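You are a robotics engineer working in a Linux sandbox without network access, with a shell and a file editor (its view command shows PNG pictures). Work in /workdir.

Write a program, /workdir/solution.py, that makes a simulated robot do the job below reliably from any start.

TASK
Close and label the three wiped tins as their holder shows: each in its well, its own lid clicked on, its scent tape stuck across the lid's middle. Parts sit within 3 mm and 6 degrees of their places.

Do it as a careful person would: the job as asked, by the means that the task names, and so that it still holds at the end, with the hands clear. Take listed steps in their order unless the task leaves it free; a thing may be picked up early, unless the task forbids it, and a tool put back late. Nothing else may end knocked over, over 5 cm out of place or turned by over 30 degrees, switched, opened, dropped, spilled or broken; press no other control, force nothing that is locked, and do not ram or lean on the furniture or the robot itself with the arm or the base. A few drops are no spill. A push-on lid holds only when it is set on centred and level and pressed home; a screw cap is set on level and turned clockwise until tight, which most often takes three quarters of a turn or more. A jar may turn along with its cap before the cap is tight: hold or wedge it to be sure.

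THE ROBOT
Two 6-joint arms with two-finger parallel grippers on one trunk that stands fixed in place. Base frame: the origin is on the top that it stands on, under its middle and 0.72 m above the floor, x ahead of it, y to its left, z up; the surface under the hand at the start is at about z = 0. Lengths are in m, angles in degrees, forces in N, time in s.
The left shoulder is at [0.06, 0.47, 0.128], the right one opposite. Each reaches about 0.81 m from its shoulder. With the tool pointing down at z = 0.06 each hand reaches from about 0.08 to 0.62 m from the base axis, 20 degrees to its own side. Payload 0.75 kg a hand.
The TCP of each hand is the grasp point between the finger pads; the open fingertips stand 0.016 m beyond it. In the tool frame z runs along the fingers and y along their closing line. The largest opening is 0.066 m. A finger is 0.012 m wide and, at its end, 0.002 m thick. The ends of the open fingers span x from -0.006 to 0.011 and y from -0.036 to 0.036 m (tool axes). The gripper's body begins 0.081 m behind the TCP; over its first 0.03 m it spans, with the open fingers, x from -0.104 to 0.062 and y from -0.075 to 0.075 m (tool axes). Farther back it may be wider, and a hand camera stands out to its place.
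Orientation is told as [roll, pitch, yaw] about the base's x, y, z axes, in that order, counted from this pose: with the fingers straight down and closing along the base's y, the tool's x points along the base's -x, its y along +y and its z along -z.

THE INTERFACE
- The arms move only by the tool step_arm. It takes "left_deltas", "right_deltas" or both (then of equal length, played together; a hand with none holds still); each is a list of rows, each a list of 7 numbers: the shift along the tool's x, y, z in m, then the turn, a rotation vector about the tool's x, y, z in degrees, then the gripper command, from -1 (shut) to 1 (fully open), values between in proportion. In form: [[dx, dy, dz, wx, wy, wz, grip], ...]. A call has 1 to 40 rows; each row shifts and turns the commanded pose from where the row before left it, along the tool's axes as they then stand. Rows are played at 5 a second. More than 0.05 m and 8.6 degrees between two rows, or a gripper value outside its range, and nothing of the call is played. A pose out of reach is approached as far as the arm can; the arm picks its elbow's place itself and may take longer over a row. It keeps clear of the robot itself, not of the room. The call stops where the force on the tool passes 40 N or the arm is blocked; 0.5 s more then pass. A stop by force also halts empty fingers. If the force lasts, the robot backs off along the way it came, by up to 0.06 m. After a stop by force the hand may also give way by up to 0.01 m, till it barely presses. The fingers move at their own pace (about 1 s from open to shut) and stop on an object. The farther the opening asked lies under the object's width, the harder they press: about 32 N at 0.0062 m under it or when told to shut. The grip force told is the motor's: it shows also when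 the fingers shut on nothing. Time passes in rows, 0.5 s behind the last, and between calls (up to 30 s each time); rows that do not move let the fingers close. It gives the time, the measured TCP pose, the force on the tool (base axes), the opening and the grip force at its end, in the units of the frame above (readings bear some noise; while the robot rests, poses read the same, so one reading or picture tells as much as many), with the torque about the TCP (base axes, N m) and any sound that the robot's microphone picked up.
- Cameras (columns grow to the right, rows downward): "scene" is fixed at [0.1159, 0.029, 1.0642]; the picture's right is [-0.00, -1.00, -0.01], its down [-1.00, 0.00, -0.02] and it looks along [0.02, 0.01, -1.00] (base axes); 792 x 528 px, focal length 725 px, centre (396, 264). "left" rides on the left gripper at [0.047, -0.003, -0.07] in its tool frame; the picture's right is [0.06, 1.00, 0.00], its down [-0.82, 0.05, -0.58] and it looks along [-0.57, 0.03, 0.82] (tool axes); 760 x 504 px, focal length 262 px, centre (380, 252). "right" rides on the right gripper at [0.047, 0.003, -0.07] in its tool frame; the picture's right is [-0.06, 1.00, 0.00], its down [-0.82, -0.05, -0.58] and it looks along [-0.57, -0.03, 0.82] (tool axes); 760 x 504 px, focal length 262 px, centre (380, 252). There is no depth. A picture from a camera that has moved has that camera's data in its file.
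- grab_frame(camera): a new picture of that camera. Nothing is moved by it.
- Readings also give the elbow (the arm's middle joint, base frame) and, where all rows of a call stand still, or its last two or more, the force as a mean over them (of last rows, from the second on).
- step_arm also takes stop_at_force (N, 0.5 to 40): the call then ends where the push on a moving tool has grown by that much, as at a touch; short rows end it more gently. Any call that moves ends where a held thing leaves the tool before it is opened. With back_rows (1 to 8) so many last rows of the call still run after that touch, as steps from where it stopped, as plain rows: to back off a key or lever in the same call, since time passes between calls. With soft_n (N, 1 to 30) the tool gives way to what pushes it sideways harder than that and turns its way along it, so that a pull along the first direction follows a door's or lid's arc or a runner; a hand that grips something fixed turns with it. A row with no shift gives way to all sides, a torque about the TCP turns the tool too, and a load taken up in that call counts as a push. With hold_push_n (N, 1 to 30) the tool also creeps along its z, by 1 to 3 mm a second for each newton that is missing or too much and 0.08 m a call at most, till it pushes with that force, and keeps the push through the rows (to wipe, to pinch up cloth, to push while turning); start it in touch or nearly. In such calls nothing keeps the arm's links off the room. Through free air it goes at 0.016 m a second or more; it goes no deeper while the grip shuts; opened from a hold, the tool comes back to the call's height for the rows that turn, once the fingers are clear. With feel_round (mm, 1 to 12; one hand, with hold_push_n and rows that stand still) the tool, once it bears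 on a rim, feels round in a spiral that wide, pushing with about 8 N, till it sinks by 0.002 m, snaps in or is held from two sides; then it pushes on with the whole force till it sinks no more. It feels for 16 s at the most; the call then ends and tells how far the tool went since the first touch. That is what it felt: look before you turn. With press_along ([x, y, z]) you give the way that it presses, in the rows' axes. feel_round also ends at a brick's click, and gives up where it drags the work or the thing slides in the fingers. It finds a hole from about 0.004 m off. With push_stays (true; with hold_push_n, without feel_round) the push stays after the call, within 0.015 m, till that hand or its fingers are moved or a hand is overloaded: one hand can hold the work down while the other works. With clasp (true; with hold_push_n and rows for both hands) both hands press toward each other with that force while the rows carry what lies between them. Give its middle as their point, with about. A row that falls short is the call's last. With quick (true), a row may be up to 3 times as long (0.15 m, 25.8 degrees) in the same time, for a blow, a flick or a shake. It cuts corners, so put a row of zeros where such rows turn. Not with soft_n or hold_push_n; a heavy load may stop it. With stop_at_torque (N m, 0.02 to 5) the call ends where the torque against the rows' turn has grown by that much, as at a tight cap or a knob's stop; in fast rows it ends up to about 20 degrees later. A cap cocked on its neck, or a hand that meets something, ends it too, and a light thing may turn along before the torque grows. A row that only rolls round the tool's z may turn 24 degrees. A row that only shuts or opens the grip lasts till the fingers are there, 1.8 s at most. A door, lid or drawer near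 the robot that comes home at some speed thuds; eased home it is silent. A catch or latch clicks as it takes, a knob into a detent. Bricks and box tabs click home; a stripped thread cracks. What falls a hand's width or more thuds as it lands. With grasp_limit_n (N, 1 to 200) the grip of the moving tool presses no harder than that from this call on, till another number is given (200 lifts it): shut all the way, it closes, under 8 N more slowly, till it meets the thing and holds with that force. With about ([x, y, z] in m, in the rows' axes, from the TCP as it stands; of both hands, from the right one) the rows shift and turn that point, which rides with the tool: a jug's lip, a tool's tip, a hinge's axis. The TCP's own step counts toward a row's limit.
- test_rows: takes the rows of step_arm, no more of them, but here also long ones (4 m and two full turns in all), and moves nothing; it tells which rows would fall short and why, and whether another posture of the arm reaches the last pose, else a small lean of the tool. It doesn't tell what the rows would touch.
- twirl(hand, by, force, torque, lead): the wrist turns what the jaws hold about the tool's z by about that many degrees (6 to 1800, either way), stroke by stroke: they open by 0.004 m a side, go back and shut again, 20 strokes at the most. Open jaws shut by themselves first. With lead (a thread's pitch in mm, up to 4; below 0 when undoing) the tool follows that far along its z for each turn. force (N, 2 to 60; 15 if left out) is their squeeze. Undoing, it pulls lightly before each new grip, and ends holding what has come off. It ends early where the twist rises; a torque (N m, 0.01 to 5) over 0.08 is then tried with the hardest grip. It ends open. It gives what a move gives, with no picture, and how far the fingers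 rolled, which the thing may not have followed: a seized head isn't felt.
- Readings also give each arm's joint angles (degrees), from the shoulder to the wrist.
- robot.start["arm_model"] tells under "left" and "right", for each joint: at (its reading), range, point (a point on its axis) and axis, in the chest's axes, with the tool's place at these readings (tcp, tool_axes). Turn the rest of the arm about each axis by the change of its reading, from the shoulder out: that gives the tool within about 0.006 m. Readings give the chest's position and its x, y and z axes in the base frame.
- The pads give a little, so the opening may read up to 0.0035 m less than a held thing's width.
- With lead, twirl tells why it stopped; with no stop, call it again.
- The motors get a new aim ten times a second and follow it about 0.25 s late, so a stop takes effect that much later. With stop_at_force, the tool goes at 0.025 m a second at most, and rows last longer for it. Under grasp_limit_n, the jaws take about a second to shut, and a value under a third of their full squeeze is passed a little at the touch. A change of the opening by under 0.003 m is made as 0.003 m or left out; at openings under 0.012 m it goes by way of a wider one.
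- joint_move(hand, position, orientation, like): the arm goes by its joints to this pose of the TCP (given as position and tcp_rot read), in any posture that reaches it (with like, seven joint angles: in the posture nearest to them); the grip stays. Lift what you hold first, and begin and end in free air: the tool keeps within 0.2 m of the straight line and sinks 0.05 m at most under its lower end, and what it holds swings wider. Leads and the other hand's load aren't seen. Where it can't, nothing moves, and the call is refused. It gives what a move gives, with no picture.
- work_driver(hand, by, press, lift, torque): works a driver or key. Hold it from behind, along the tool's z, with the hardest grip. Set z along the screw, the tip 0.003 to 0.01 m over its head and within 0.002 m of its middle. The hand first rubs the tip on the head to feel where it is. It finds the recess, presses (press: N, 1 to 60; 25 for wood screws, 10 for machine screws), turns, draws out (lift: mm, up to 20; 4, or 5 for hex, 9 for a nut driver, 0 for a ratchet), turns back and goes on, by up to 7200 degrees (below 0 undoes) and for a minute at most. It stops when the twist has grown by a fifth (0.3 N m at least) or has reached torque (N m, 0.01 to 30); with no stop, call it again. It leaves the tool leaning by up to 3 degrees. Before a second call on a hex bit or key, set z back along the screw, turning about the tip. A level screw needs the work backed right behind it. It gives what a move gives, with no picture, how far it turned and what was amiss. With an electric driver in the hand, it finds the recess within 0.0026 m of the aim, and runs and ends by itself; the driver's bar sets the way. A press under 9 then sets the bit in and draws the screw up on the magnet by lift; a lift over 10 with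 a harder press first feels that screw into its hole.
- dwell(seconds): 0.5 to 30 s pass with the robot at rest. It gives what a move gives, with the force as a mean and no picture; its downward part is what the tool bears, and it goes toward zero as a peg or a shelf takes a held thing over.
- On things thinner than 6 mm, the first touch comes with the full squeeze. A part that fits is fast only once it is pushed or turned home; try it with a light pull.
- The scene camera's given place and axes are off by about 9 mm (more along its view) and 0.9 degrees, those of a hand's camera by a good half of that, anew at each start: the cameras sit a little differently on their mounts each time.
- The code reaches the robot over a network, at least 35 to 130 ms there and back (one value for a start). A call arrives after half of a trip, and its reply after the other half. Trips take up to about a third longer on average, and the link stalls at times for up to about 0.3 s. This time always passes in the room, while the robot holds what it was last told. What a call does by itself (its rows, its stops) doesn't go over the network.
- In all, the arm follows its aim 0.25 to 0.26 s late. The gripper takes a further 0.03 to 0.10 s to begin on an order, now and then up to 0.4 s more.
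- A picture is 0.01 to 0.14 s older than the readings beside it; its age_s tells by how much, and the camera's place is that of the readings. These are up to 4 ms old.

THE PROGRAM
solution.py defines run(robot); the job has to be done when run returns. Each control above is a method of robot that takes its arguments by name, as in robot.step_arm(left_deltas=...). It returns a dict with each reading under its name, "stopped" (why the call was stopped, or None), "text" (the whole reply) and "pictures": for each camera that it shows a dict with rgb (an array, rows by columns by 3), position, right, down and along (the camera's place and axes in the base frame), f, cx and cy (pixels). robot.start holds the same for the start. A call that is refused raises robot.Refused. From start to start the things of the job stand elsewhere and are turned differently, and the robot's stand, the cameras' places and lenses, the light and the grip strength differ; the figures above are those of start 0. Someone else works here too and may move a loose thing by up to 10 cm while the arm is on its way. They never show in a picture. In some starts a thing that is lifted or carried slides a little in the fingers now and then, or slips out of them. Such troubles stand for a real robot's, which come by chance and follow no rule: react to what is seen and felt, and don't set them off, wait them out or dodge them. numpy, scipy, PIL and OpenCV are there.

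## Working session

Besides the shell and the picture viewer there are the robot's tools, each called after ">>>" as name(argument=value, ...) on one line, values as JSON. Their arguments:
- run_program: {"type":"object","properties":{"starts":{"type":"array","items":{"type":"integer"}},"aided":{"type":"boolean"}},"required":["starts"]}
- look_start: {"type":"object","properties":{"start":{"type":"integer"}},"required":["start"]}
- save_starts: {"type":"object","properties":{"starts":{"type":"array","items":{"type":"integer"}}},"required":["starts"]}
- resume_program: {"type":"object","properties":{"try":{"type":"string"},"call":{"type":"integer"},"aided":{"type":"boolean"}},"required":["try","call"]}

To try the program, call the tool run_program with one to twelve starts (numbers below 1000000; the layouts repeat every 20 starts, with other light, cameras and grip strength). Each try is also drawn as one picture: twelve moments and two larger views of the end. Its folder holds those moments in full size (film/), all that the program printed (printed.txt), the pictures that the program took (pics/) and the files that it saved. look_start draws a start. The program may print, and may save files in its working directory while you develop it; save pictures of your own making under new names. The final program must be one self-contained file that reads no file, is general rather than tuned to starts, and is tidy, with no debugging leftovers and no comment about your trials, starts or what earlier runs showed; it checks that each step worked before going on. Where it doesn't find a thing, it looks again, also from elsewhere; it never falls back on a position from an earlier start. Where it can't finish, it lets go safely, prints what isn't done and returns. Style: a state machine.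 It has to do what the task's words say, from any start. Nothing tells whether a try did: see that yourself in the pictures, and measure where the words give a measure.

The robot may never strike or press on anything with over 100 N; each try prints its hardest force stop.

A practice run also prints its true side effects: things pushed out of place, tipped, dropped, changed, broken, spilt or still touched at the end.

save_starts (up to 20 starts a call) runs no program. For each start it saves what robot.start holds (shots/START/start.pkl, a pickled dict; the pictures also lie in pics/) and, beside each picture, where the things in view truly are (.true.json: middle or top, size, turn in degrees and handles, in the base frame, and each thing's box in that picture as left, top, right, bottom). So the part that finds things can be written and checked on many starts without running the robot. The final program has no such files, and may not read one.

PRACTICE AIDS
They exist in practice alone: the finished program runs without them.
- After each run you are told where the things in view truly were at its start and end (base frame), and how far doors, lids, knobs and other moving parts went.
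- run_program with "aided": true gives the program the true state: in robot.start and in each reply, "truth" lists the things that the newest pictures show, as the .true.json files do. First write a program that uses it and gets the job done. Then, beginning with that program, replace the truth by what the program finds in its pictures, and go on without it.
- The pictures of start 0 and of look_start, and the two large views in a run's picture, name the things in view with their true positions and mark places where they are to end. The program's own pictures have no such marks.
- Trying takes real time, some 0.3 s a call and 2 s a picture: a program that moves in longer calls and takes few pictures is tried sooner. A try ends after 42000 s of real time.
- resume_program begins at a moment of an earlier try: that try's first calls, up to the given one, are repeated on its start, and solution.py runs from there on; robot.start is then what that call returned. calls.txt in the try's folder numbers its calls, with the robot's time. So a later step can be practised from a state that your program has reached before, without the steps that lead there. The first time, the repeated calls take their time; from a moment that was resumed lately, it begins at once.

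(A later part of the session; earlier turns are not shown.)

```bash
cd /workdir; ls; ls runs | tail -12; wc -l src/*.py; cat dev/build.sh
```

```text
__pycache__
dev
pics
runs
shots
solution.py
src
start0
tmp
038_start16
038_start18
038_start7
039_start7
040_start100
040_start102
040_start103
040_start104
040_start105
040_start109
040_start117
040_start118
  144 src/p1_geom.py
  413 src/p2_vision.py
  256 src/p3_arm.py
  275 src/p4_scene.py
  479 src/p5_job.py
 1567 total
#!/bin/sh
# build.sh [experiment files...]
cd /workdir
python3 - "$@" <<'PY'
import glob,sys
open('solution.py','w').write('\n\n'.join(open(f).read() for f in sorted(glob.glob('src/p*.py'))+sys.argv[1:]))
PY
python3 -m py_compile solution.py
```

```bash
cd /workdir; cat src/p5_job.py
```

```text
# ---------------------------------------------------------------- the job

TRIES = 5
STEPS = ("tin", "lid", "tape")
WATCH = 0.03, 0.055      # where the left fingertips are while a tape is laid: along it from the lid's middle, and over the lid
CREASE = Pose((-TAPE_LENGTH / 6, 0, 0))      # where a tape that is held by its end bends, from its middle
UNDONE = {"tin": "isn't in its well", "lid": "isn't closed", "tape": "isn't labelled"}


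def tape_axes(azimuth, tilt, swing):
    """Tool axes with one finger over the other, pointing down by tilt along the azimuth, and swung in the pads' plane."""
    return about("z", azimuth) @ about("y", tilt - 90) @ about("z", 90) @ DOWNWARD @ about("y", swing)


def pin_axes(azimuth, tilt):
    """Tool axes of the left hand where it faces the right one, leaning the farther away the steeper that is."""
    return about("z", azimuth) @ about("y", max(tilt - 12, 32)) @ about("z", -90) @ DOWNWARD


class Job:
    """The state machine: each state does one step, checks it, and returns the next state."""

    def __init__(self, robot):
        self.robot, self.belief = robot, Belief()
        self.left, self.right = Arm(robot, "left", self.belief), Arm(robot, "right", self.belief)
        self.left.other, self.right.other = self.right, self.left
        self.scene = Scene(robot, self.belief, self.left, self.right)
        self.done, self.failures = set(), collections.Counter()
        self.name = self.held = self.source = self.swing = self.azimuth = self.tilt = None

    def run(self):
        after_trouble = {self.seat: self.put_back, self.cap: self.put_back, self.peel: self.back_off, self.lay: self.stand_by,
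                         self.lower: self.pin, self.pin: self.release, self.release: self.rub, self.rub: self.inspect,
                         self.stand_by: self.stand_by, self.give_back: self.back_off, self.finish: self.report}
        state = self.survey
        while state:
            try:
                state = state()
            except (Trouble, self.robot.Refused) as trouble:
                print(f"{state.__name__}: {trouble}")
                self.failures[self.name] += 1
                state = after_trouble.get(state, self.withdraw) if self.failures[self.name] < 2 * TRIES else self.report

    # helpers

    def grasp_angles(self, tips):
        """The left hand's yaw and pitch that keep it off the robot's body, and farthest from the other tins and lids."""
        arm = self.left
        others = [(self.belief.pose(name).p, PARTS[name[0]].radius) for name in itertools.product(PARTS, range(3))]
        others = [(top, radius) for top, radius in others if top[2] > tips[2] - 0.003 and norm((top - tips)[:2]) > 0.03]

        def cost(angles):
            gaps, (yaw, pitch) = [0.012], angles
            for top, radius in others:
                depth = max(top[2] - tips[2], 0)
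                offset = abs((top - tips) @ about("z", yaw))[:2] - (0.006 + 0.35 * depth, 0.035 + 0.52 * depth)
                gaps.append(norm(np.maximum(offset, 0)) - radius)
            return 0.00004 * abs(yaw + 15) + 0.0008 * pitch - min(gaps)

        with_margin = arm.facing(tips)((-0.006, 0, -0.002))
        for angles in sorted(itertools.product(range(-105, 61, 15), (0, 10, 20)), key=cost):
            if arm.reaches(hand_at(np.r_[tips[:2], TRAVEL], downward(*angles)), hand_at(with_margin, downward(*angles))):
                return angles
        raise Trouble(f"the {self.name[0]} is out of reach")

    def left_view(self):
        """A view of the left camera; a tin or lid in that hand is measured, and masked."""
        arm, kind = self.left, self.name[0]
        view = HandView(arm)
        if self.held and kind in PARTS:
            held = self.scene.see_held(view, kind, self.held)
            if held is None or arm.width < 2 * PARTS[kind].radius - 0.0045:
                raise Trouble(f"the {kind} has slipped")
            self.held = held
            view.hide(cylinder(arm.pose @ held, PARTS[kind]))
        return view

    def sight_well(self, hand, sighted):
        """Bring the left hand to this pose in the well's frame and sight the well; follow the holder if it was moved."""
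        arm = self.left
        for _ in range(3):
            well = self.scene.well(self.name[1], HOLDER_TOP).p
            stands = {lean: arm.facing(well) @ Pose(R=about("y", -lean)) @ hand for lean in range(0, 25, 4)}
            arm.travel(stands[min(stands, key=lambda lean: arm.awkwardness([stands[lean]]) + 0.02 * lean)])
            if sighted(self.left_view()) and norm(self.scene.well(self.name[1], HOLDER_TOP).p - well) < 0.01:
                return True
            arm.park()
            self.scene.find_holder()
            arm.travel(hand_at(self.belief.pose("holder").p + (0.02, 0, 0.15), DOWNWARD))
            self.scene.see_holder(self.left_view(), 0.12)
        return False

    def again(self, state, why):
        """Repeat a state after a miss that did no harm."""
        self.failures[self.name] += 1
        if self.failures[self.name] >= TRIES:
            raise Trouble(why)
        return state

    def let_go(self):
        self.left.move(self.left.pose)
        self.left.grip(OPEN)
        self.held = None

    # states

    def survey(self):
        for out in (0.42, 0.55, 0.3):
            self.right.park(out)
            self.left.park(out)
            if self.scene.find_holder():
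                break
        else:
            raise Trouble("the holder isn't to be found")
        self.scene.calibrate(self.right)
        self.right.park()
        self.scene.calibrate(self.left)
        self.scene.read_legend()
        self.left.rise(0.15)
        self.scene.find_tins_and_lids()
        return self.choose

    def choose(self):
        """Take the next step that is due: all tins, then all lids, then all tapes."""
        for before, step in zip((None,) + STEPS, STEPS):
            for number in range(3):
                self.name = step, number
                if self.name not in self.done and self.failures[self.name] < TRIES and (not before or (before, number) in self.done):
                    return self.peel if step == "tape" else self.fetch
        return self.finish

    def fetch(self):
        """Take a tin or lid from where it stands."""
        arm, name, part = self.left, self.name, PARTS[self.name[0]]

        def over(height):
            return hand_at(self.belief.pose(name).p + UP * height, downward(yaw, pitch))

        for _ in range(3):
            top = self.belief.pose(name).p
            arm.rise(TRAVEL)
            arm.opening = OPEN
            arm.travel(arm.facing(np.r_[top[:2], TRAVEL]) @ hand_at((0, 0, 0), DOWNWARD))
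            yaw, pitch = self.grasp_angles(top - UP * part.grip_depth)
            arm.travel(over(TRAVEL - top[2]), over(0.035))
            if self.scene.see_round(HandView(arm), name, 0.015):
                arm.settle(over(0.008), 0.001)
                if self.scene.see_round(HandView(arm), name, 0.005):
                    break
            arm.rise(TRAVEL)
            self.scene.find_again(name)
        else:
            raise Trouble(f"the {name[0]} isn't where it was just seen")
        arm.settle(over(0.006), 0.001)
        arm.move(over(-part.grip_depth), pace=0.008)
        arm.settle(over(-part.grip_depth), 0.0008)
        held = arm.pose.inverse() @ flat(*self.belief.pose(name).p, yaw)
        held.p[1] = 0
        arm.grip(2 * part.radius - 0.006)
        if arm.width < 2 * part.radius - 0.0045:
            raise Trouble(f"the fingers found no {name[0]}")
        self.held, self.source = held, arm.pose
        if name[0] == "tin":
            self.scene.filled.discard(name[1])
        arm.rise(CARRY + part.height - part.grip_depth)
        return self.seat if name[0] == "tin" else self.cap

    def seat(self):
        """Lower the held tin into its well."""
        arm, number = self.left, self.name[1]
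        if not self.sight_well(Pose((0.045, 0, 0.094)) @ self.held.inverse(), lambda view: self.scene.see_holder(view, 0.02)):
            raise Trouble("the well isn't to be seen")
        seated = arm.facing(self.scene.well(number, TIN_TOP).p)

        def tin(height):
            return seated @ Pose(UP * height) @ self.held.inverse()

        arm.move(tin(CARRY - WELL_FLOOR), tin(0.022))
        arm.settle(tin(0.016))
        arm.move(tin(-0.003), pace=0.004)
        if (arm.pose @ self.held).p[2] > TIN_TOP + 0.004:
            arm.rise(CARRY + 0.017)
            return self.again(self.seat, "the tin doesn't go into its well")
        self.let_go()
        self.scene.filled.add(number)
        arm.rise(0.075)
        fit = self.scene.see_in_well(HandView(arm), self.name, TIN_TOP)
        if not fit or norm(fit.pose.p - seated.p) > 0.005:
            raise Trouble("the tin doesn't sit in its well")
        self.done.add(self.name)
        return self.choose

    def cap(self):
        """Hook the tilted lid over the tin's near rim, push it against the neck, and let it down level."""
        arm, tin = self.left, ("tin", self.name[1])
        if not self.sight_well(Pose((0.045, 0, 0.082)) @ self.held.inverse(), lambda view: self.scene.see_in_well(view, tin, TIN_TOP)):
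            self.done.discard(tin)
            raise Trouble("the tin isn't in its well")
        rim, arm.snapped = arm.facing(self.belief.pose(tin).p), False

        def lid(push, depth, tilt):
            near_edge = rim @ Pose((push - NECK_RADIUS, 0, -depth), about("y", -tilt))
            return near_edge @ Pose((NECK_RADIUS, 0, PARTS["lid"].height)) @ self.held.inverse()

        arm.move(lid(-0.006, -0.014, 17), lid(-0.006, -0.003, 17), pace=0.015)
        arm.settle(lid(-0.006, -0.002, 17), 0.0007)
        arm.move(lid(-0.005, 0.005, 17), pace=0.003)
        arm.move(lid(0.0015, 0.005, 17), pace=0.002)
        arm.move(lid(0.0015, 0.005, 0), pace=0.008)
        arm.move(lid(0.0003, 0.005, 0), pace=0.002)
        arm.move(Pose(np.r_[arm.pose.p[:2], lid(0, 0.01, 0).p[2]], arm.pose.R), pace=0.002)
        if (arm.pose @ self.held).p[2] > LID_TOP + 0.009:
            arm.rise(CARRY + 0.003)
            return self.again(self.cap, "the lid doesn't go over the tin's rim")
        self.let_go()
        arm.rise(0.075)
        return self.press

    def push_on(self, spot, force):
        """Push on a spot of the lid with shut fingers, harder step by step, until it snaps or the fingers slide."""
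        arm = self.left

        def finger(height):
            return arm.facing(np.r_[spot[:2], LID_TOP]) @ hand_at(UP * height, DOWNWARD)

        arm.move(finger(0.016), pace=0.01)
        arm.settle(finger(0.012), 0.001)
        for depth in np.arange(0, 0.03, 0.003):
            q = arm.path([finger(-depth)], 0.05)[-1]
            if not arm.play([q + arm.lead(q, np.sign(q - arm.q) * [0, 1, 0, 0, 0, 0])] * 2) or arm.snapped:
                break
            if arm.reply["left_contact_force"][2] > force or norm((arm.pose(TIP) - spot)[:2]) > 0.007:
                break
        if arm.anchored:
            arm.move(arm.pose, pace=0.01)
        arm.rise(LID_TOP + 0.018)

    def press(self):
        """Press the lid home in its middle; if it has jammed askew, nudge one side after the other."""
        arm, view = self.left, HandView(self.left)
        self.scene.see_holder(view, 0.02)
        if not self.scene.see_in_well(view, self.name, LID_TOP + 0.002, 0.002):
            raise Trouble("the lid doesn't sit on its tin")
        lid = arm.facing(self.belief.pose(self.name).p)
        arm.grip(0)
        for side in (None, (-0.02, 0, 0), (0.012, 0, 0), (-0.002, 0.016, 0), (-0.002, -0.016, 0)):
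            if side and not arm.snapped:
                self.push_on(lid(side), 20)
            if not arm.snapped:
                self.push_on(lid((-0.002, 0, 0)), 34)
        arm.rise(0.075)
        arm.grip(OPEN)
        if not arm.snapped:
            raise Trouble("the lid didn't snap")
        if not self.scene.see_in_well(HandView(arm), self.name, LID_TOP):
            raise Trouble("the lid isn't on its tin")
        self.done.add(self.name)
        return self.choose

    def peel(self):
        """Bend a tape's free end up with the lower finger, pinch it, and peel the tape off the block."""
        arm, name = self.right, self.name
        self.left.park()
        arm.rise(CLEAR)
        arm.opening = OPEN
        if name not in self.belief.index or self.failures[name]:
            arm.park()
            self.scene.find_tapes(sorted(self.scene.on_block | {name[1]}))

        def grasp(tilt, swing, back=0.0, up=0.0, bent=False):
            crease = self.belief.pose(name) @ CREASE
            back += 0.005 * np.sin(np.radians(swing))      # a swung finger leads with a corner, which must stay off the crease
            tips = crease.p if bent else crease((-0.007, 0, up - 0.0015))
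            return hand_at(tips - back * tape_axes(crease.yaw, tilt, 0)[:, 2], tape_axes(crease.yaw, tilt, swing))

        def goals(tilt, swing):
            return [grasp(70, swing, 0.04, 0.03), grasp(tilt + 15, swing, 0.045, 0.01), grasp(tilt, swing, 0.025),
                    grasp(tilt, swing), grasp(tilt, swing, up=CLEAR - BLOCK_TOP)]

        ways = itertools.product((35, 45, 55), (0, 15, 30))
        tilt, self.swing = arm.easiest(ways, goals, lambda tilt, swing: 0.04 * tilt + 0.03 * swing)
        arm.opening = 0.03
        arm.travel(*goals(tilt, self.swing)[:2])
        if not self.scene.see_tape(HandView(arm), name, (8, 5, 3, 2)):
            raise Trouble("the tape isn't where it was")
        arm.move(grasp(tilt, self.swing, 0.025))
        if not self.scene.see_tape(HandView(arm), name, (4, 3, 2)):
            raise Trouble("the tape isn't where it was")
        arm.opening = 0.024
        arm.settle(grasp(tilt, self.swing, 0.02), 0.001)
        arm.move(grasp(tilt, self.swing), pace=0.005)
        arm.settle(grasp(tilt, self.swing))
        arm.grip(0.014)
        arm.move(grasp(tilt, self.swing, 0.0075, bent=True), pace=0.003)      # pinched unbent, the tape may be flicked away
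        arm.grip(0)
        self.source, to_crease = arm.pose, 0.0095 + 0.005 * np.sin(np.radians(self.swing))
        along = Pose(TIP, about("y", -self.swing) @ tape_axes(0, 0, 0).T @ about("y", 5))
        self.held = along @ Pose((to_crease, 0, 0)) @ CREASE.inverse()
        arm.move(arm.pose.shifted(UP * (CLEAR - BLOCK_TOP)), pace=0.006)
        if HandView(arm).fit(TAPE_EDGES, self.belief.pose(name), spread(0.004, 0.001, 0.5, 4), (8, 5, 3, 2)).quality > 0.7:
            self.held = None
            raise Trouble("the tape stayed on the block")
        self.scene.on_block.discard(name[1])
        return self.lay

    def lid_views(self):
        """Views of the lid from where the left hand faces the right one."""
        for offset, height in (WATCH, (0.01, 0.04), (0, 0.07)):
            self.left.travel(self.over_tape(offset, height))
            yield HandView(self.left)

    def lay(self):
        """Hold the tape over the lid, and see by the left camera how it sits in the fingers."""
        left, right, name, lid = self.left, self.right, self.name, ("lid", self.name[1])

        def hover(way, height, back=0.0):
            frame = flat(*self.belief.pose(lid).p, way[0])
            far_end = frame @ Pose((TAPE_LENGTH / 2 - 0.001 - back, 0, height), about("y", way[1] + 5))
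            return far_end @ Pose((-TAPE_LENGTH / 2, 0, 0)) @ self.held.inverse()

        def goals(*way):
            return [hover(way, 0.045, 0.06), hover(way, 0.014, -0.005), hover(way, -0.024, 0.01), hover(way, -0.024, 0.036)]

        def cost(azimuth, tilt):
            pins = [hand_at(self.belief.pose(lid)(UP * height), pin_axes(azimuth, tilt)) for height in (0.06, 0)]
            crowding = max(0.012 - min(map(self.scene.clearance, goals(azimuth, tilt))), 0)
            return left.awkwardness(pins) + 600 * crowding + 0.02 * abs(azimuth + self.swing - 40) + 0.08 * abs(tilt - 45)

        way = self.azimuth, self.tilt = right.easiest(itertools.product(range(-15, 91, 15), (40, 45, 52)), goals, cost)
        right.travel(hover(way, 0.045, 0.06))
        self.belief.loosen(lid, (0.002, 0.002, 0, 0))
        if not any(self.scene.see_round(view, lid, 0.008) for view in self.lid_views()):
            raise Trouble("the lid isn't where it was")
        if norm(left.pose.p - self.over_tape(*WATCH).p) > 0.012:
            left.travel(self.over_tape(*WATCH))
        self.belief.put(lid, Pose(groove_middle(HandView(left), self.belief.pose(lid).p)), 0.0005, 0.0003)
        right.travel(hover(way, 0.02, 0.01), hover(way, 0.013))
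        for attempt in range(4):
            view = HandView(left)
            tape = self.scene.track_tape(view, name, right.pose @ self.held, np.r_[0.001, 0.001, 0.0015, np.radians([2, 3, 2])])
            if tape:
                self.held = right.pose.inverse() @ tape
            elif self.failures[name] < 2:
                raise Trouble("the tape isn't made out in the fingers")
            miss = right.pose.twist_to(hover(way, 0.01))
            if attempt and norm(miss[:2]) < 0.0015 and norm(miss[3:]) < 0.06:
                break
            right.settle(hover(way, 0.01), 0.0015)
        return self.lower

    def lower(self):
        """Let the tape down with its far end on the lid, and steer that end by the left camera until it sticks."""
        right, middle = self.right, self.belief.pose(("lid", self.name[1])).p
        for height in (0.021, 0.017, 0.014, 0.011, 0.008, 0.005, -0.001):
            tape = right.pose @ self.held @ CREASE
            profile = bent_tape(tape.tilt, tape.p[2] - middle[2])
            laid = flat(*tape.p[:2], middle[2], tape.yaw) @ Pose((-profile[1, 0], 0, 0))
            if 0 < height < 0.02:
                shift = self.scene.track_bent_tape(HandView(self.left), self.name, profile, laid)
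                if shift is not None:
                    tape = tape.shifted(shift)
                    self.held = right.pose.inverse() @ tape @ CREASE.inverse()
            goal = flat(*middle, laid.yaw)((bent_tape(tape.tilt, height)[1, 0], 0, height))
            right.move(right.pose.shifted(goal - tape.p), pace=0.003, learn=height > 0)
        return self.pin

    def over_tape(self, offset, height):
        """The left hand's pose with its fingertips over the laid tape, that far along it from the lid's middle."""
        tips = flat(*self.belief.pose(("lid", self.name[1])).p, self.azimuth)((offset, 0, height))
        return hand_at(tips, pin_axes(self.azimuth, self.tilt))

    def pin(self):
        """Hold the tape down with the left fingers, since it sticks to the right ones too."""
        self.left.grip(0)
        self.left.move(self.over_tape(0.006, 0.012), pace=0.01)
        self.left.move(self.over_tape(0.006, 0.008))
        self.left.move(self.over_tape(0.006, -0.004), pace=0.003)
        return self.release

    def release(self):
        """Open the right fingers and draw them off the tape, level with the lid."""
        right, along = self.right, about("z", self.azimuth)[:, 0]
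        self.held, right.opening = None, 0.013
        opened = right.pose @ Pose((0, 0.006 * np.sign(right.pose.R[2, 1]), 0))
        right.move(opened, pace=0.002)
        right.move(opened.shifted(-along * 0.025), pace=0.002)
        right.move(right.pose.shifted(UP * 0.05 - along * 0.02))
        return self.rub

    def rub(self):
        """Press the tape down all along."""
        left, finger = self.left, self.over_tape
        left.move(finger(0.006, 0.01), pace=0.006)
        for offset in (-0.004, -0.012, -0.02, 0.013, 0.02):
            left.move(finger(offset, 0.008), pace=0.01)
            left.move(finger(offset, -0.003), finger(offset, 0.008), pace=0.004)
        return self.inspect

    def inspect(self):
        """See that the tape lies across the lid's middle."""
        left, lid = self.left, self.belief.pose(("lid", self.name[1]))
        left.rise(LID_TOP + 0.015)
        left.opening = OPEN
        for view in self.lid_views():
            middle = groove_middle(view, lid.p)
            tape = self.scene.track_tape(view, self.name, flat(*middle, self.azimuth), spread(0.001, 0.0005, 0.5, 2))
            if tape and norm((tape.p - middle)[:2]) < 0.003:
                self.done.add(self.name)
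                return self.choose
        self.failures[self.name] = TRIES      # a tape that is stuck down can't be taken up again
        raise Trouble("the tape doesn't lie across the lid's middle")

    def put_back(self):
        """Set a tin or lid down where it was taken; if it has fallen, note where that was."""
        left, part = self.left, PARTS[self.name[0]]
        if self.held and left.width > 2 * part.radius - 0.0045:
            left.rise(CARRY + part.height - part.grip_depth)
            left.travel(Pose((*self.source.p[:2], left.pose.p[2]), self.source.R), self.source.shifted(UP * 0.02))
            left.settle(self.source.shifted(UP * 0.015), 0.001)
            left.move(self.source, pace=0.005)
            self.let_go()
        elif self.held:
            self.belief.put(self.name, Pose((*left.pose.p[:2], part.height)), 0.03, 0.02)
        return self.withdraw

    def back_off(self):
        """Draw the right fingers back from the block, so that they don't lift a tape with them."""
        if self.held:
            return self.stand_by
        self.right.grip(0.024)
        if self.right.pose(TIP)[2] < BLOCK_TOP + 0.02:
            self.right.move(self.right.pose @ Pose((0, 0, -0.03)), pace=0.005)
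        return self.withdraw

    def stand_by(self):
        """Take the held tape aside, and sight its lid anew from above."""
        lid = "lid", self.name[1]
        self.left.park()
        self.right.park()
        if self.failures[self.name] >= TRIES:
            return self.give_back
        if not self.sight_well(hand_at((0, 0, 0.08), DOWNWARD), lambda view: self.scene.see_in_well(view, lid, LID_TOP)):
            raise Trouble("the lid isn't to be found")
        self.left.park()
        return self.lay

    def give_back(self):
        """Stick the held tape back on the block. It may cling to a finger, so no other tape is taken."""
        self.held = None
        self.failures.update({("tape", number): TRIES for number in range(3) if number != self.name[1]})
        self.right.travel(self.source.shifted(UP * (CLEAR - BLOCK_TOP)))
        self.right.move(self.source, pace=0.006)
        return self.back_off

    def withdraw(self):
        """Open the left hand, and get both hands clear."""
        self.held = None
        self.left.grip(OPEN)
        self.left.rise(TRAVEL)
        self.right.rise(CLEAR)
        if self.name is None:
            return self.survey if self.failures[None] < 3 else self.finish
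        return self.choose

    def finish(self):
        self.right.park()
        self.left.park()
        return self.report

    def report(self):
        for number in range(3):
            for step in STEPS:
                if (step, number) not in self.done:
                    print(f"Not done: the tin for well {number + 1} {UNDONE[step]}.")
        return None


def run(robot):
    Job(robot).run()
```

```bash
cd /workdir; cat src/p1_geom.py src/p3_arm.py
```

```text
"""Close and label three tins as their holder shows.

The left hand seats each tin and clicks its lid on, the right hand brings the tape, and the left hand rubs it down.
The arms' readings are some millimetres and degrees off, so every fine move is made from a hand camera's picture:
edge models of the things are fitted to it, and a Kalman filter learns the arms' errors along with the things' places.
"""
import collections
import itertools

import cv2
import numpy as np
from scipy.spatial.transform import Rotation

UP = np.array([0.0, 0.0, 1.0])
DOWNWARD = np.diag([-1.0, 1.0, -1.0])      # tool axes with the fingers straight down
TIP = np.array([0.0032, 0.0, 0.016])       # middle of the fingertips, from the TCP
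GRIPPER_BODY = [(x, side * y, z) for side in (-1, 1) for x, y, z in (      # corners of the rail, the motor and the camera
    (0.013, 0.075, -0.081), (-0.027, 0.075, -0.081), (-0.104, 0.025, -0.095), (0.062, 0.022, -0.07))]
OPEN = 0.066
TRAVEL = 0.1                               # height of the left fingertips on the way, when empty
CLEAR = 0.125                              # height of the fingertips that clears the block too
CARRY = 0.062                              # height of a carried tin's or lid's bottom

HOLDER_TOP, HOLDER_HALF = 0.022, (0.125, 0.05)
WELL_X, WELL_Y, WELL_RADIUS, WELL_FLOOR = (-0.08, 0.0, 0.08), 0.0127, 0.0293, 0.010
LEGEND_X, LEGEND_Y = 0.1228, (-0.0477, -0.0233)
DOT_X, DOT_Y = -0.0277, -0.0355            # a legend's colour dot, from its well's x
TRAY_FLOOR = 0.004
TIN_TOP, LID_TOP = 0.048, 0.050            # of a tin in its well, open and closed
NECK_RADIUS = 0.0275
GROOVE_LINES = 0.02345, 0.02505            # radii of the two dark lines on a lid
BLOCK_TOP, BLOCK_X = 0.0703, 0.027         # the block's middle lies that far along from a tape's
TAPE_LENGTH, TAPE_WIDTH = 0.048, 0.018


class Trouble(Exception):
    """A step didn't work; the message says how."""


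# ---------------------------------------------------------------- geometry

def turn(vector):
    return Rotation.from_rotvec(vector).as_matrix()


def about(axis, degrees):
    return Rotation.from_euler(axis, degrees, degrees=True).as_matrix()


def rotvec(matrix):
    return Rotation.from_matrix(matrix).as_rotvec()


def skew(v):
    return np.array([[0, -v[2], v[1]], [v[2], 0, -v[0]], [-v[1], v[0], 0]])


def norm(v):
    return float(np.linalg.norm(v))


def orthonormal(columns):
    u, _, vt = np.linalg.svd(np.array(columns, float).T)
    return u @ vt


class Pose:
    """A position and axes. A twist is a shift and a rotation vector about the position, both in the outer frame."""

    def __init__(self, p=(0, 0, 0), R=np.eye(3)):
        self.p, self.R = np.array(p, float), np.array(R, float)

    def __matmul__(self, other):
        return Pose(self.p + self.R @ other.p, self.R @ other.R)

    def __call__(self, points):
        return np.asarray(points, float) @ self.R.T + self.p

    def inverse(self):
        return Pose(-self.R.T @ self.p, self.R.T)

    def shifted(self, shift):
        return Pose(self.p + shift, self.R)

    def twisted(self, twist):
        return Pose(self.p + twist[:3], turn(twist[3:]) @ self.R)

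    def twist_to(self, other):
        return np.r_[other.p - self.p, rotvec(other.R @ self.R.T)]

    @property
    def yaw(self):
        return float(np.degrees(np.arctan2(self.R[1, 0], self.R[0, 0])))

    @property
    def tilt(self):
        return float(np.degrees(np.arccos(np.clip(self.R[2, 2], -1, 1))))


def flat(x, y, z, yaw=0.0):
    return Pose((x, y, z), about("z", yaw))


def hand_at(tips, axes):
    """The TCP's pose that puts the fingertips there."""
    return Pose(tips, axes) @ Pose(-TIP)


def downward(yaw=0.0, pitch=0.0, roll=0.0):
    return about("xyz", [roll, pitch, yaw]) @ DOWNWARD


class Chain:
    """An arm's kinematics, from its six joints to the TCP."""

    def __init__(self, model, chest):
        self.used = [i for i, axis in enumerate(model["axis"]) if np.any(axis)]
        axes = np.array(model["axis"])[self.used]
        self.axes = axes / np.linalg.norm(axes, axis=1, keepdims=True)
        self.points = np.array(model["point"])[self.used] + chest
        self.rest = np.radians(model["at"])[self.used]
        self.limits = np.radians(model["range"])[self.used].T
        self.tool = Pose(np.array(model["tcp"]) + chest, orthonormal(model["tool_axes"]))

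    def forward(self, q):
        """The TCP's pose, its Jacobian, and the joints' places."""
        link, axes, points = Pose(), [], []
        for axis, point, R in zip(self.axes, self.points, turn(self.axes * (q - self.rest)[:, None])):
            axes.append(link.R @ axis)
            points.append(link(point))
            link = link @ Pose(point - R @ point, R)
        tcp, axes, points = link @ self.tool, np.array(axes), np.array(points)
        return tcp, np.vstack([np.cross(axes, tcp.p - points).T, axes.T]), points

    def inverse(self, goal, q):
        """The joints nearest to q for that pose of the TCP, and the error left."""
        for _ in range(40):
            tcp, J, _ = self.forward(q)
            error = tcp.twist_to(goal)
            if norm(error) < 1e-6:
                break
            step = np.linalg.solve(J.T @ J + 1e-5 * np.eye(6), J.T @ error)
            q = q + step / max(1.0, np.abs(step).max() / 0.3)
        return q, norm(error)
# ---------------------------------------------------------------- what is believed

class Belief:
    """An extended Kalman filter over each arm's errors and each thing's place (x, y, z, yaw in degrees).

    An arm's errors are six joint offsets, a shift of its base, and a twist of its tool.
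    """
    ARM_SIGMA = np.r_[np.radians([1.5, 0.4, 0.4, 3, 3, 3]), 0.01, 0.01, 0.002, [0.0007] * 3, np.radians([0.25] * 3)]
    ARM_DRIFT = np.r_[np.radians([0.03] * 6), [0.0001] * 3, [0.00002] * 3, np.radians([0.01] * 3)]

    def __init__(self):
        self.mean, self.covariance, self.index = np.zeros(0), np.zeros((0, 0)), {}

    def __getitem__(self, name):
        return self.mean[self.index[name]]

    def set(self, name, mean, sigma):
        if name not in self.index:
            self.index[name] = np.arange(len(mean)) + len(self.mean)
            self.mean, self.covariance = np.pad(self.mean, (0, len(mean))), np.pad(self.covariance, (0, len(mean)))
        own = self.index[name]
        self.mean[own] = mean
        self.covariance[own, :] = self.covariance[:, own] = 0
        self.covariance[own, own] = np.square(sigma)

    def put(self, name, pose, shift, height, yaw=10.0):
        self.set(name, [*pose.p, pose.yaw], [shift, shift, height, yaw])

    def loosen(self, name, sigma):
        self.covariance[self.index[name], self.index[name]] += np.square(sigma)

    def pose(self, name):
        return flat(*self[name])

    def update(self, view, name, seen, information):
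        """Take in that a hand's view shows the thing at that pose, unless that is too surprising."""
        arm, own = view.arm, np.r_[self.index[view.arm.side], self.index[name]]

        def miss(state):
            camera = arm.true_pose(view.q, state[:-4]) @ arm.mount
            return (view.camera @ camera.inverse() @ flat(*state[-4:])).twist_to(seen)

        mean = self.mean
        for _ in range(3):
            error = miss(mean[own])
            H = np.array([error - miss(mean[own] + step) for step in 1e-6 * np.eye(len(own))]).T / 1e-6
            error = error + H @ (mean - self.mean)[own]
            cross = self.covariance[:, own] @ H.T
            weight = np.linalg.solve(np.eye(6) + information @ H @ cross[own], information)
            mean = self.mean + cross @ weight @ error
        self.surprise = float(np.sqrt(max(error @ weight @ error, 0)))
        if self.surprise > 6:
            return False
        covariance = self.covariance - cross @ weight @ cross.T
        self.mean, self.covariance = mean, (covariance + covariance.T) / 2
        view.camera = arm.true_pose(view.q, self[arm.side]) @ arm.mount
        return True


# ---------------------------------------------------------------- an arm

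class Arm:
    """Moves a hand to true poses. It plans in the joints, and leads each joint by what its friction and load hold back."""

    def __init__(self, robot, side, belief):
        self.robot, self.side, self.belief = robot, side, belief
        self.chain = Chain(robot.start["arm_model"][side], np.array(robot.start["chest position"]))
        belief.set(side, np.zeros(len(Belief.ARM_SIGMA)), Belief.ARM_SIGMA)
        self.other, self.mount, self.opening, self.snapped = None, None, OPEN, False
        self.more_sag, self.more_friction = np.zeros(6), np.zeros(6)
        self.take(robot.start)
        self.aim, self.anchored = self.q + self.lead(self.q, 0), False

    def take(self, reply):
        """Keep the readings of a reply."""
        self.reply = reply
        self.read = Pose(reply[self.side + "_position"], about("xyz", reply[self.side + "_tcp_rot"]) @ DOWNWARD)
        self.q = self.chain.inverse(self.read, np.radians(reply[self.side + "_joint angles"])[self.chain.used])[0]
        self.width = reply[self.side + "_width"]
        self.snapped |= "snap" in reply["text"]

    def true_pose(self, q, errors):
        return self.chain.forward(q + errors[:6])[0].shifted(errors[6:9]) @ Pose().twisted(errors[9:])

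    @property
    def pose(self):
        return self.true_pose(self.q, self.belief[self.side])

    def facing(self, point):
        """A level frame at the point, with its x away from the shoulder.

        Moves in its xz plane are the truest: they leave the arm's turning joints at rest.
        """
        x, y, _ = point - self.chain.points[0]
        return flat(*point, np.degrees(np.arctan2(y, x)))

    def joints_for(self, goal, near):
        """The joint readings at which the TCP truly has that pose; None if it is out of reach."""
        errors = self.belief[self.side]
        q, miss = self.chain.inverse((goal @ Pose().twisted(errors[9:]).inverse()).shifted(-errors[6:9]), near + errors[:6])
        q = q - errors[:6]
        margin = np.radians([2, 2, 8, 2, 2, 2])
        return q if miss < 1e-4 and np.all((q > self.chain.limits[0] + margin) & (q < self.chain.limits[1] - margin)) else None

    def lead(self, q, way):
        """How far a command must lie beyond the joints; way is +1 or -1 for those that move, 0 for those that rest."""
        tcp, J, points = self.chain.forward(q)
        lever = np.cross(J[3:, 1], points[4] - points[1] + 0.3 * (tcp.p - points[4]))[2]
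        sag = np.radians([0, 0.17 + 3.2 * lever, -0.38, 0, -0.05, 0])
        friction = np.radians([0.14, 0.07 + 2.22 * abs(lever), 0.36, 0.15, 0.2, 0.19])
        return sag + self.more_sag + (friction + self.more_friction) * way

    def rows_to(self, aims, longer=1):
        """The rows of step_arm that take the command through these joints."""
        rows, here = [], self.chain.forward(self.aim)[0]
        for aim in aims:
            there = self.chain.forward(aim)[0]
            twist = here.twist_to(there)
            count = int(max(norm(twist[:3]) / 0.049, np.degrees(norm(twist[3:])) / 8.4) / longer) + 1
            for _ in range(count):
                local = np.r_[twist[:3] @ here.R, np.degrees(twist[3:] @ here.R)] / count
                rows.append([*map(float, local), 2 * self.opening / OPEN - 1])
                here = here.twisted(twist / count)
        return rows

    def play(self, aims):
        """Send the command through these joints; tell whether it got through."""
        rows = self.rows_to(aims)
        for first in range(0, len(rows), 40):
            reply = self.robot.step_arm(**{self.side + "_deltas": rows[first:first + 40]})
            for arm in (self, self.other):
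                arm.take(reply)
                if reply["stopped"]:      # the robot then commands both hands to where they are
                    arm.aim, arm.anchored = arm.q, False
            if reply["stopped"]:
                return False
        self.aim = aims[-1]
        return True

    def legs(self, goals, pace):
        """For each goal the joints along the straight line to it, pace metres apart."""
        legs, q, here = [], self.q, self.pose
        for goal in goals:
            twist = here.twist_to(goal)
            count = int(max(norm(twist[:3]), 0.3 * norm(twist[3:])) / pace) + 1
            legs.append([])
            for step in range(1, count + 1):
                q = self.joints_for(here.twisted(twist * step / count), q)
                if q is None:
                    raise Trouble(f"the {self.side} hand can't reach {goal.p.round(2).tolist()}")
                legs[-1].append(q)
            here = goal
        return legs

    def path(self, goals, pace):
        return [q for leg in self.legs(goals, pace) for q in leg]

    def reaches(self, *goals):
        """Whether the hand can go through these poses without meeting the robot's own body."""
        try:
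            rows = self.rows_to([q + self.lead(q, 0) for q in self.path(goals, 0.08)], longer=3)
            return "fall short" not in self.robot.test_rows(**{self.side + "_deltas": rows})["text"]
        except (Trouble, self.robot.Refused):
            return False

    def strain(self, q):
        """How near a posture comes to the trunk, to the wrist's singularity, to full stretch and to the joints' limits."""
        tcp, _, points = self.chain.forward(q)
        links = [points[3] + share * (points[4] - points[3]) for share in (0, 0.5, 1)]
        body = tcp([(x, 0, z) for x, z in ((0, -0.15), (0, -0.1), (-0.07, -0.11), (0.03, -0.1))])
        trunk = min(norm(point[:2]) for point in [*links, *body])
        wrist, elbow, room = np.degrees([abs(q[4]), q[2], abs(q - self.chain.limits).min()])
        return 200 * max(0.115 - trunk, 0) + 0.2 * max(22 - wrist, 0) + 0.004 * max(45 - elbow, 0) ** 2 + 0.1 * max(7 - room, 0)

    def awkwardness(self, goals):
        """The mean of the worst strain on the way and the worst at the goals; infinite if they are out of reach."""
        try:
            strains = [[self.strain(q) for q in leg] for leg in self.legs(goals, 0.06)]
        except Trouble:
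            return np.inf
        return (max(map(max, strains)) + max(leg[-1] for leg in strains)) / 2

    def easiest(self, ways, goals, cost):
        """The way that is least awkward and costly, of those whose goals the hand can go through."""
        for total, way in sorted((self.awkwardness(goals(*way)) + cost(*way), way) for way in ways):
            if total < np.inf and self.reaches(*goals(*way)):
                return way
        raise Trouble(f"the {self.side} hand finds no way to its work")

    def move(self, *goals, pace=0.03, learn=False):
        """Go along straight lines through the goals, pace metres a row; in free air, learn from what the joints miss."""
        aims, at, way = [], self.q, np.zeros(6)
        for q in self.path(goals, pace):
            moving = abs(q - at) > np.radians(0.06)
            way, at = np.where(moving, np.sign(q - at), way), np.where(moving, q, at)
            aims.append(q + self.lead(q, way))
        if not self.play(aims + aims[-1:]):
            raise Trouble(f"the {self.side} hand was stopped: {self.reply['stopped']}")
        if learn:
            miss = (q - self.q) * abs(way)
            self.more_sag = np.clip(self.more_sag + 0.35 * miss, -0.012, 0.012)
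            self.more_friction = np.clip(self.more_friction + 0.12 * miss * way, -0.002, 0.006)

    def travel(self, *goals):
        """Move through free air, and check the arrival: the robot may cut a command short to keep clear of itself."""
        for _ in range(2):
            self.move(*goals)
            if norm(self.pose.p - goals[-1].p) < 0.01:
                return
            self.aim, goals = self.q + self.lead(self.q, 0), goals[-1:]
            self.anchor()
        raise Trouble(f"the {self.side} hand doesn't get to {goals[0].p.round(2).tolist()}")

    def park(self, out=0.42):
        """Go to the side, turning the hand the way that the wrist's limits allow."""
        self.rise(CLEAR)
        goal = hand_at((0.24, out if self.side == "left" else -out, 0.2), DOWNWARD)
        halfway = self.chain.forward((self.q + self.chain.inverse(goal, self.chain.rest)[0]) / 2)[0]
        self.travel(Pose((self.pose.p + goal.p) / 2, halfway.R), goal)

    def settle(self, goal, within=0.0006):
        """Correct the hand's place until it is within so many metres of the goal."""
        for _ in range(6):
            miss = self.pose.twist_to(goal)
            if norm(miss[:3]) < within and norm(miss[3:]) < 20 * within:
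                return
            self.move(goal, pace=0.015, learn=True)
        if norm(self.pose.p - goal.p) > 8 * within:
            self.more_sag, self.more_friction, self.anchored = np.zeros(6), np.zeros(6), False
            raise Trouble(f"something keeps the {self.side} hand from {goal.p.round(2).tolist()}")

    def rise(self, height):
        """Go straight up until the fingertips are that high."""
        lift = height - self.pose(TIP)[2]
        if lift > 0.003:
            self.move(self.pose.shifted(UP * min(lift, 0.015)), pace=0.008)
        if lift > 0.018:
            self.move(self.pose.shifted(UP * (lift - 0.015)))
        if not self.anchored:
            self.anchor()

    def grip(self, opening):
        self.opening = opening
        self.play([self.aim] * 4)

    def anchor(self):
        """In free air, make the command known again after the robot has changed it."""
        aim = self.q + self.lead(self.q, 0)
        goal = self.chain.forward(aim)[0]
        angles = Rotation.from_matrix(goal.R @ DOWNWARD).as_euler("xyz", degrees=True)
        try:
            self.take(self.robot.joint_move(hand=self.side, position=goal.p.tolist(), orientation=angles.tolist(),
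                                            like=self.reply[self.side + "_joint angles"]))
            self.aim, self.anchored = aim, not self.reply["stopped"]
        except self.robot.Refused:
            self.anchored = False
```

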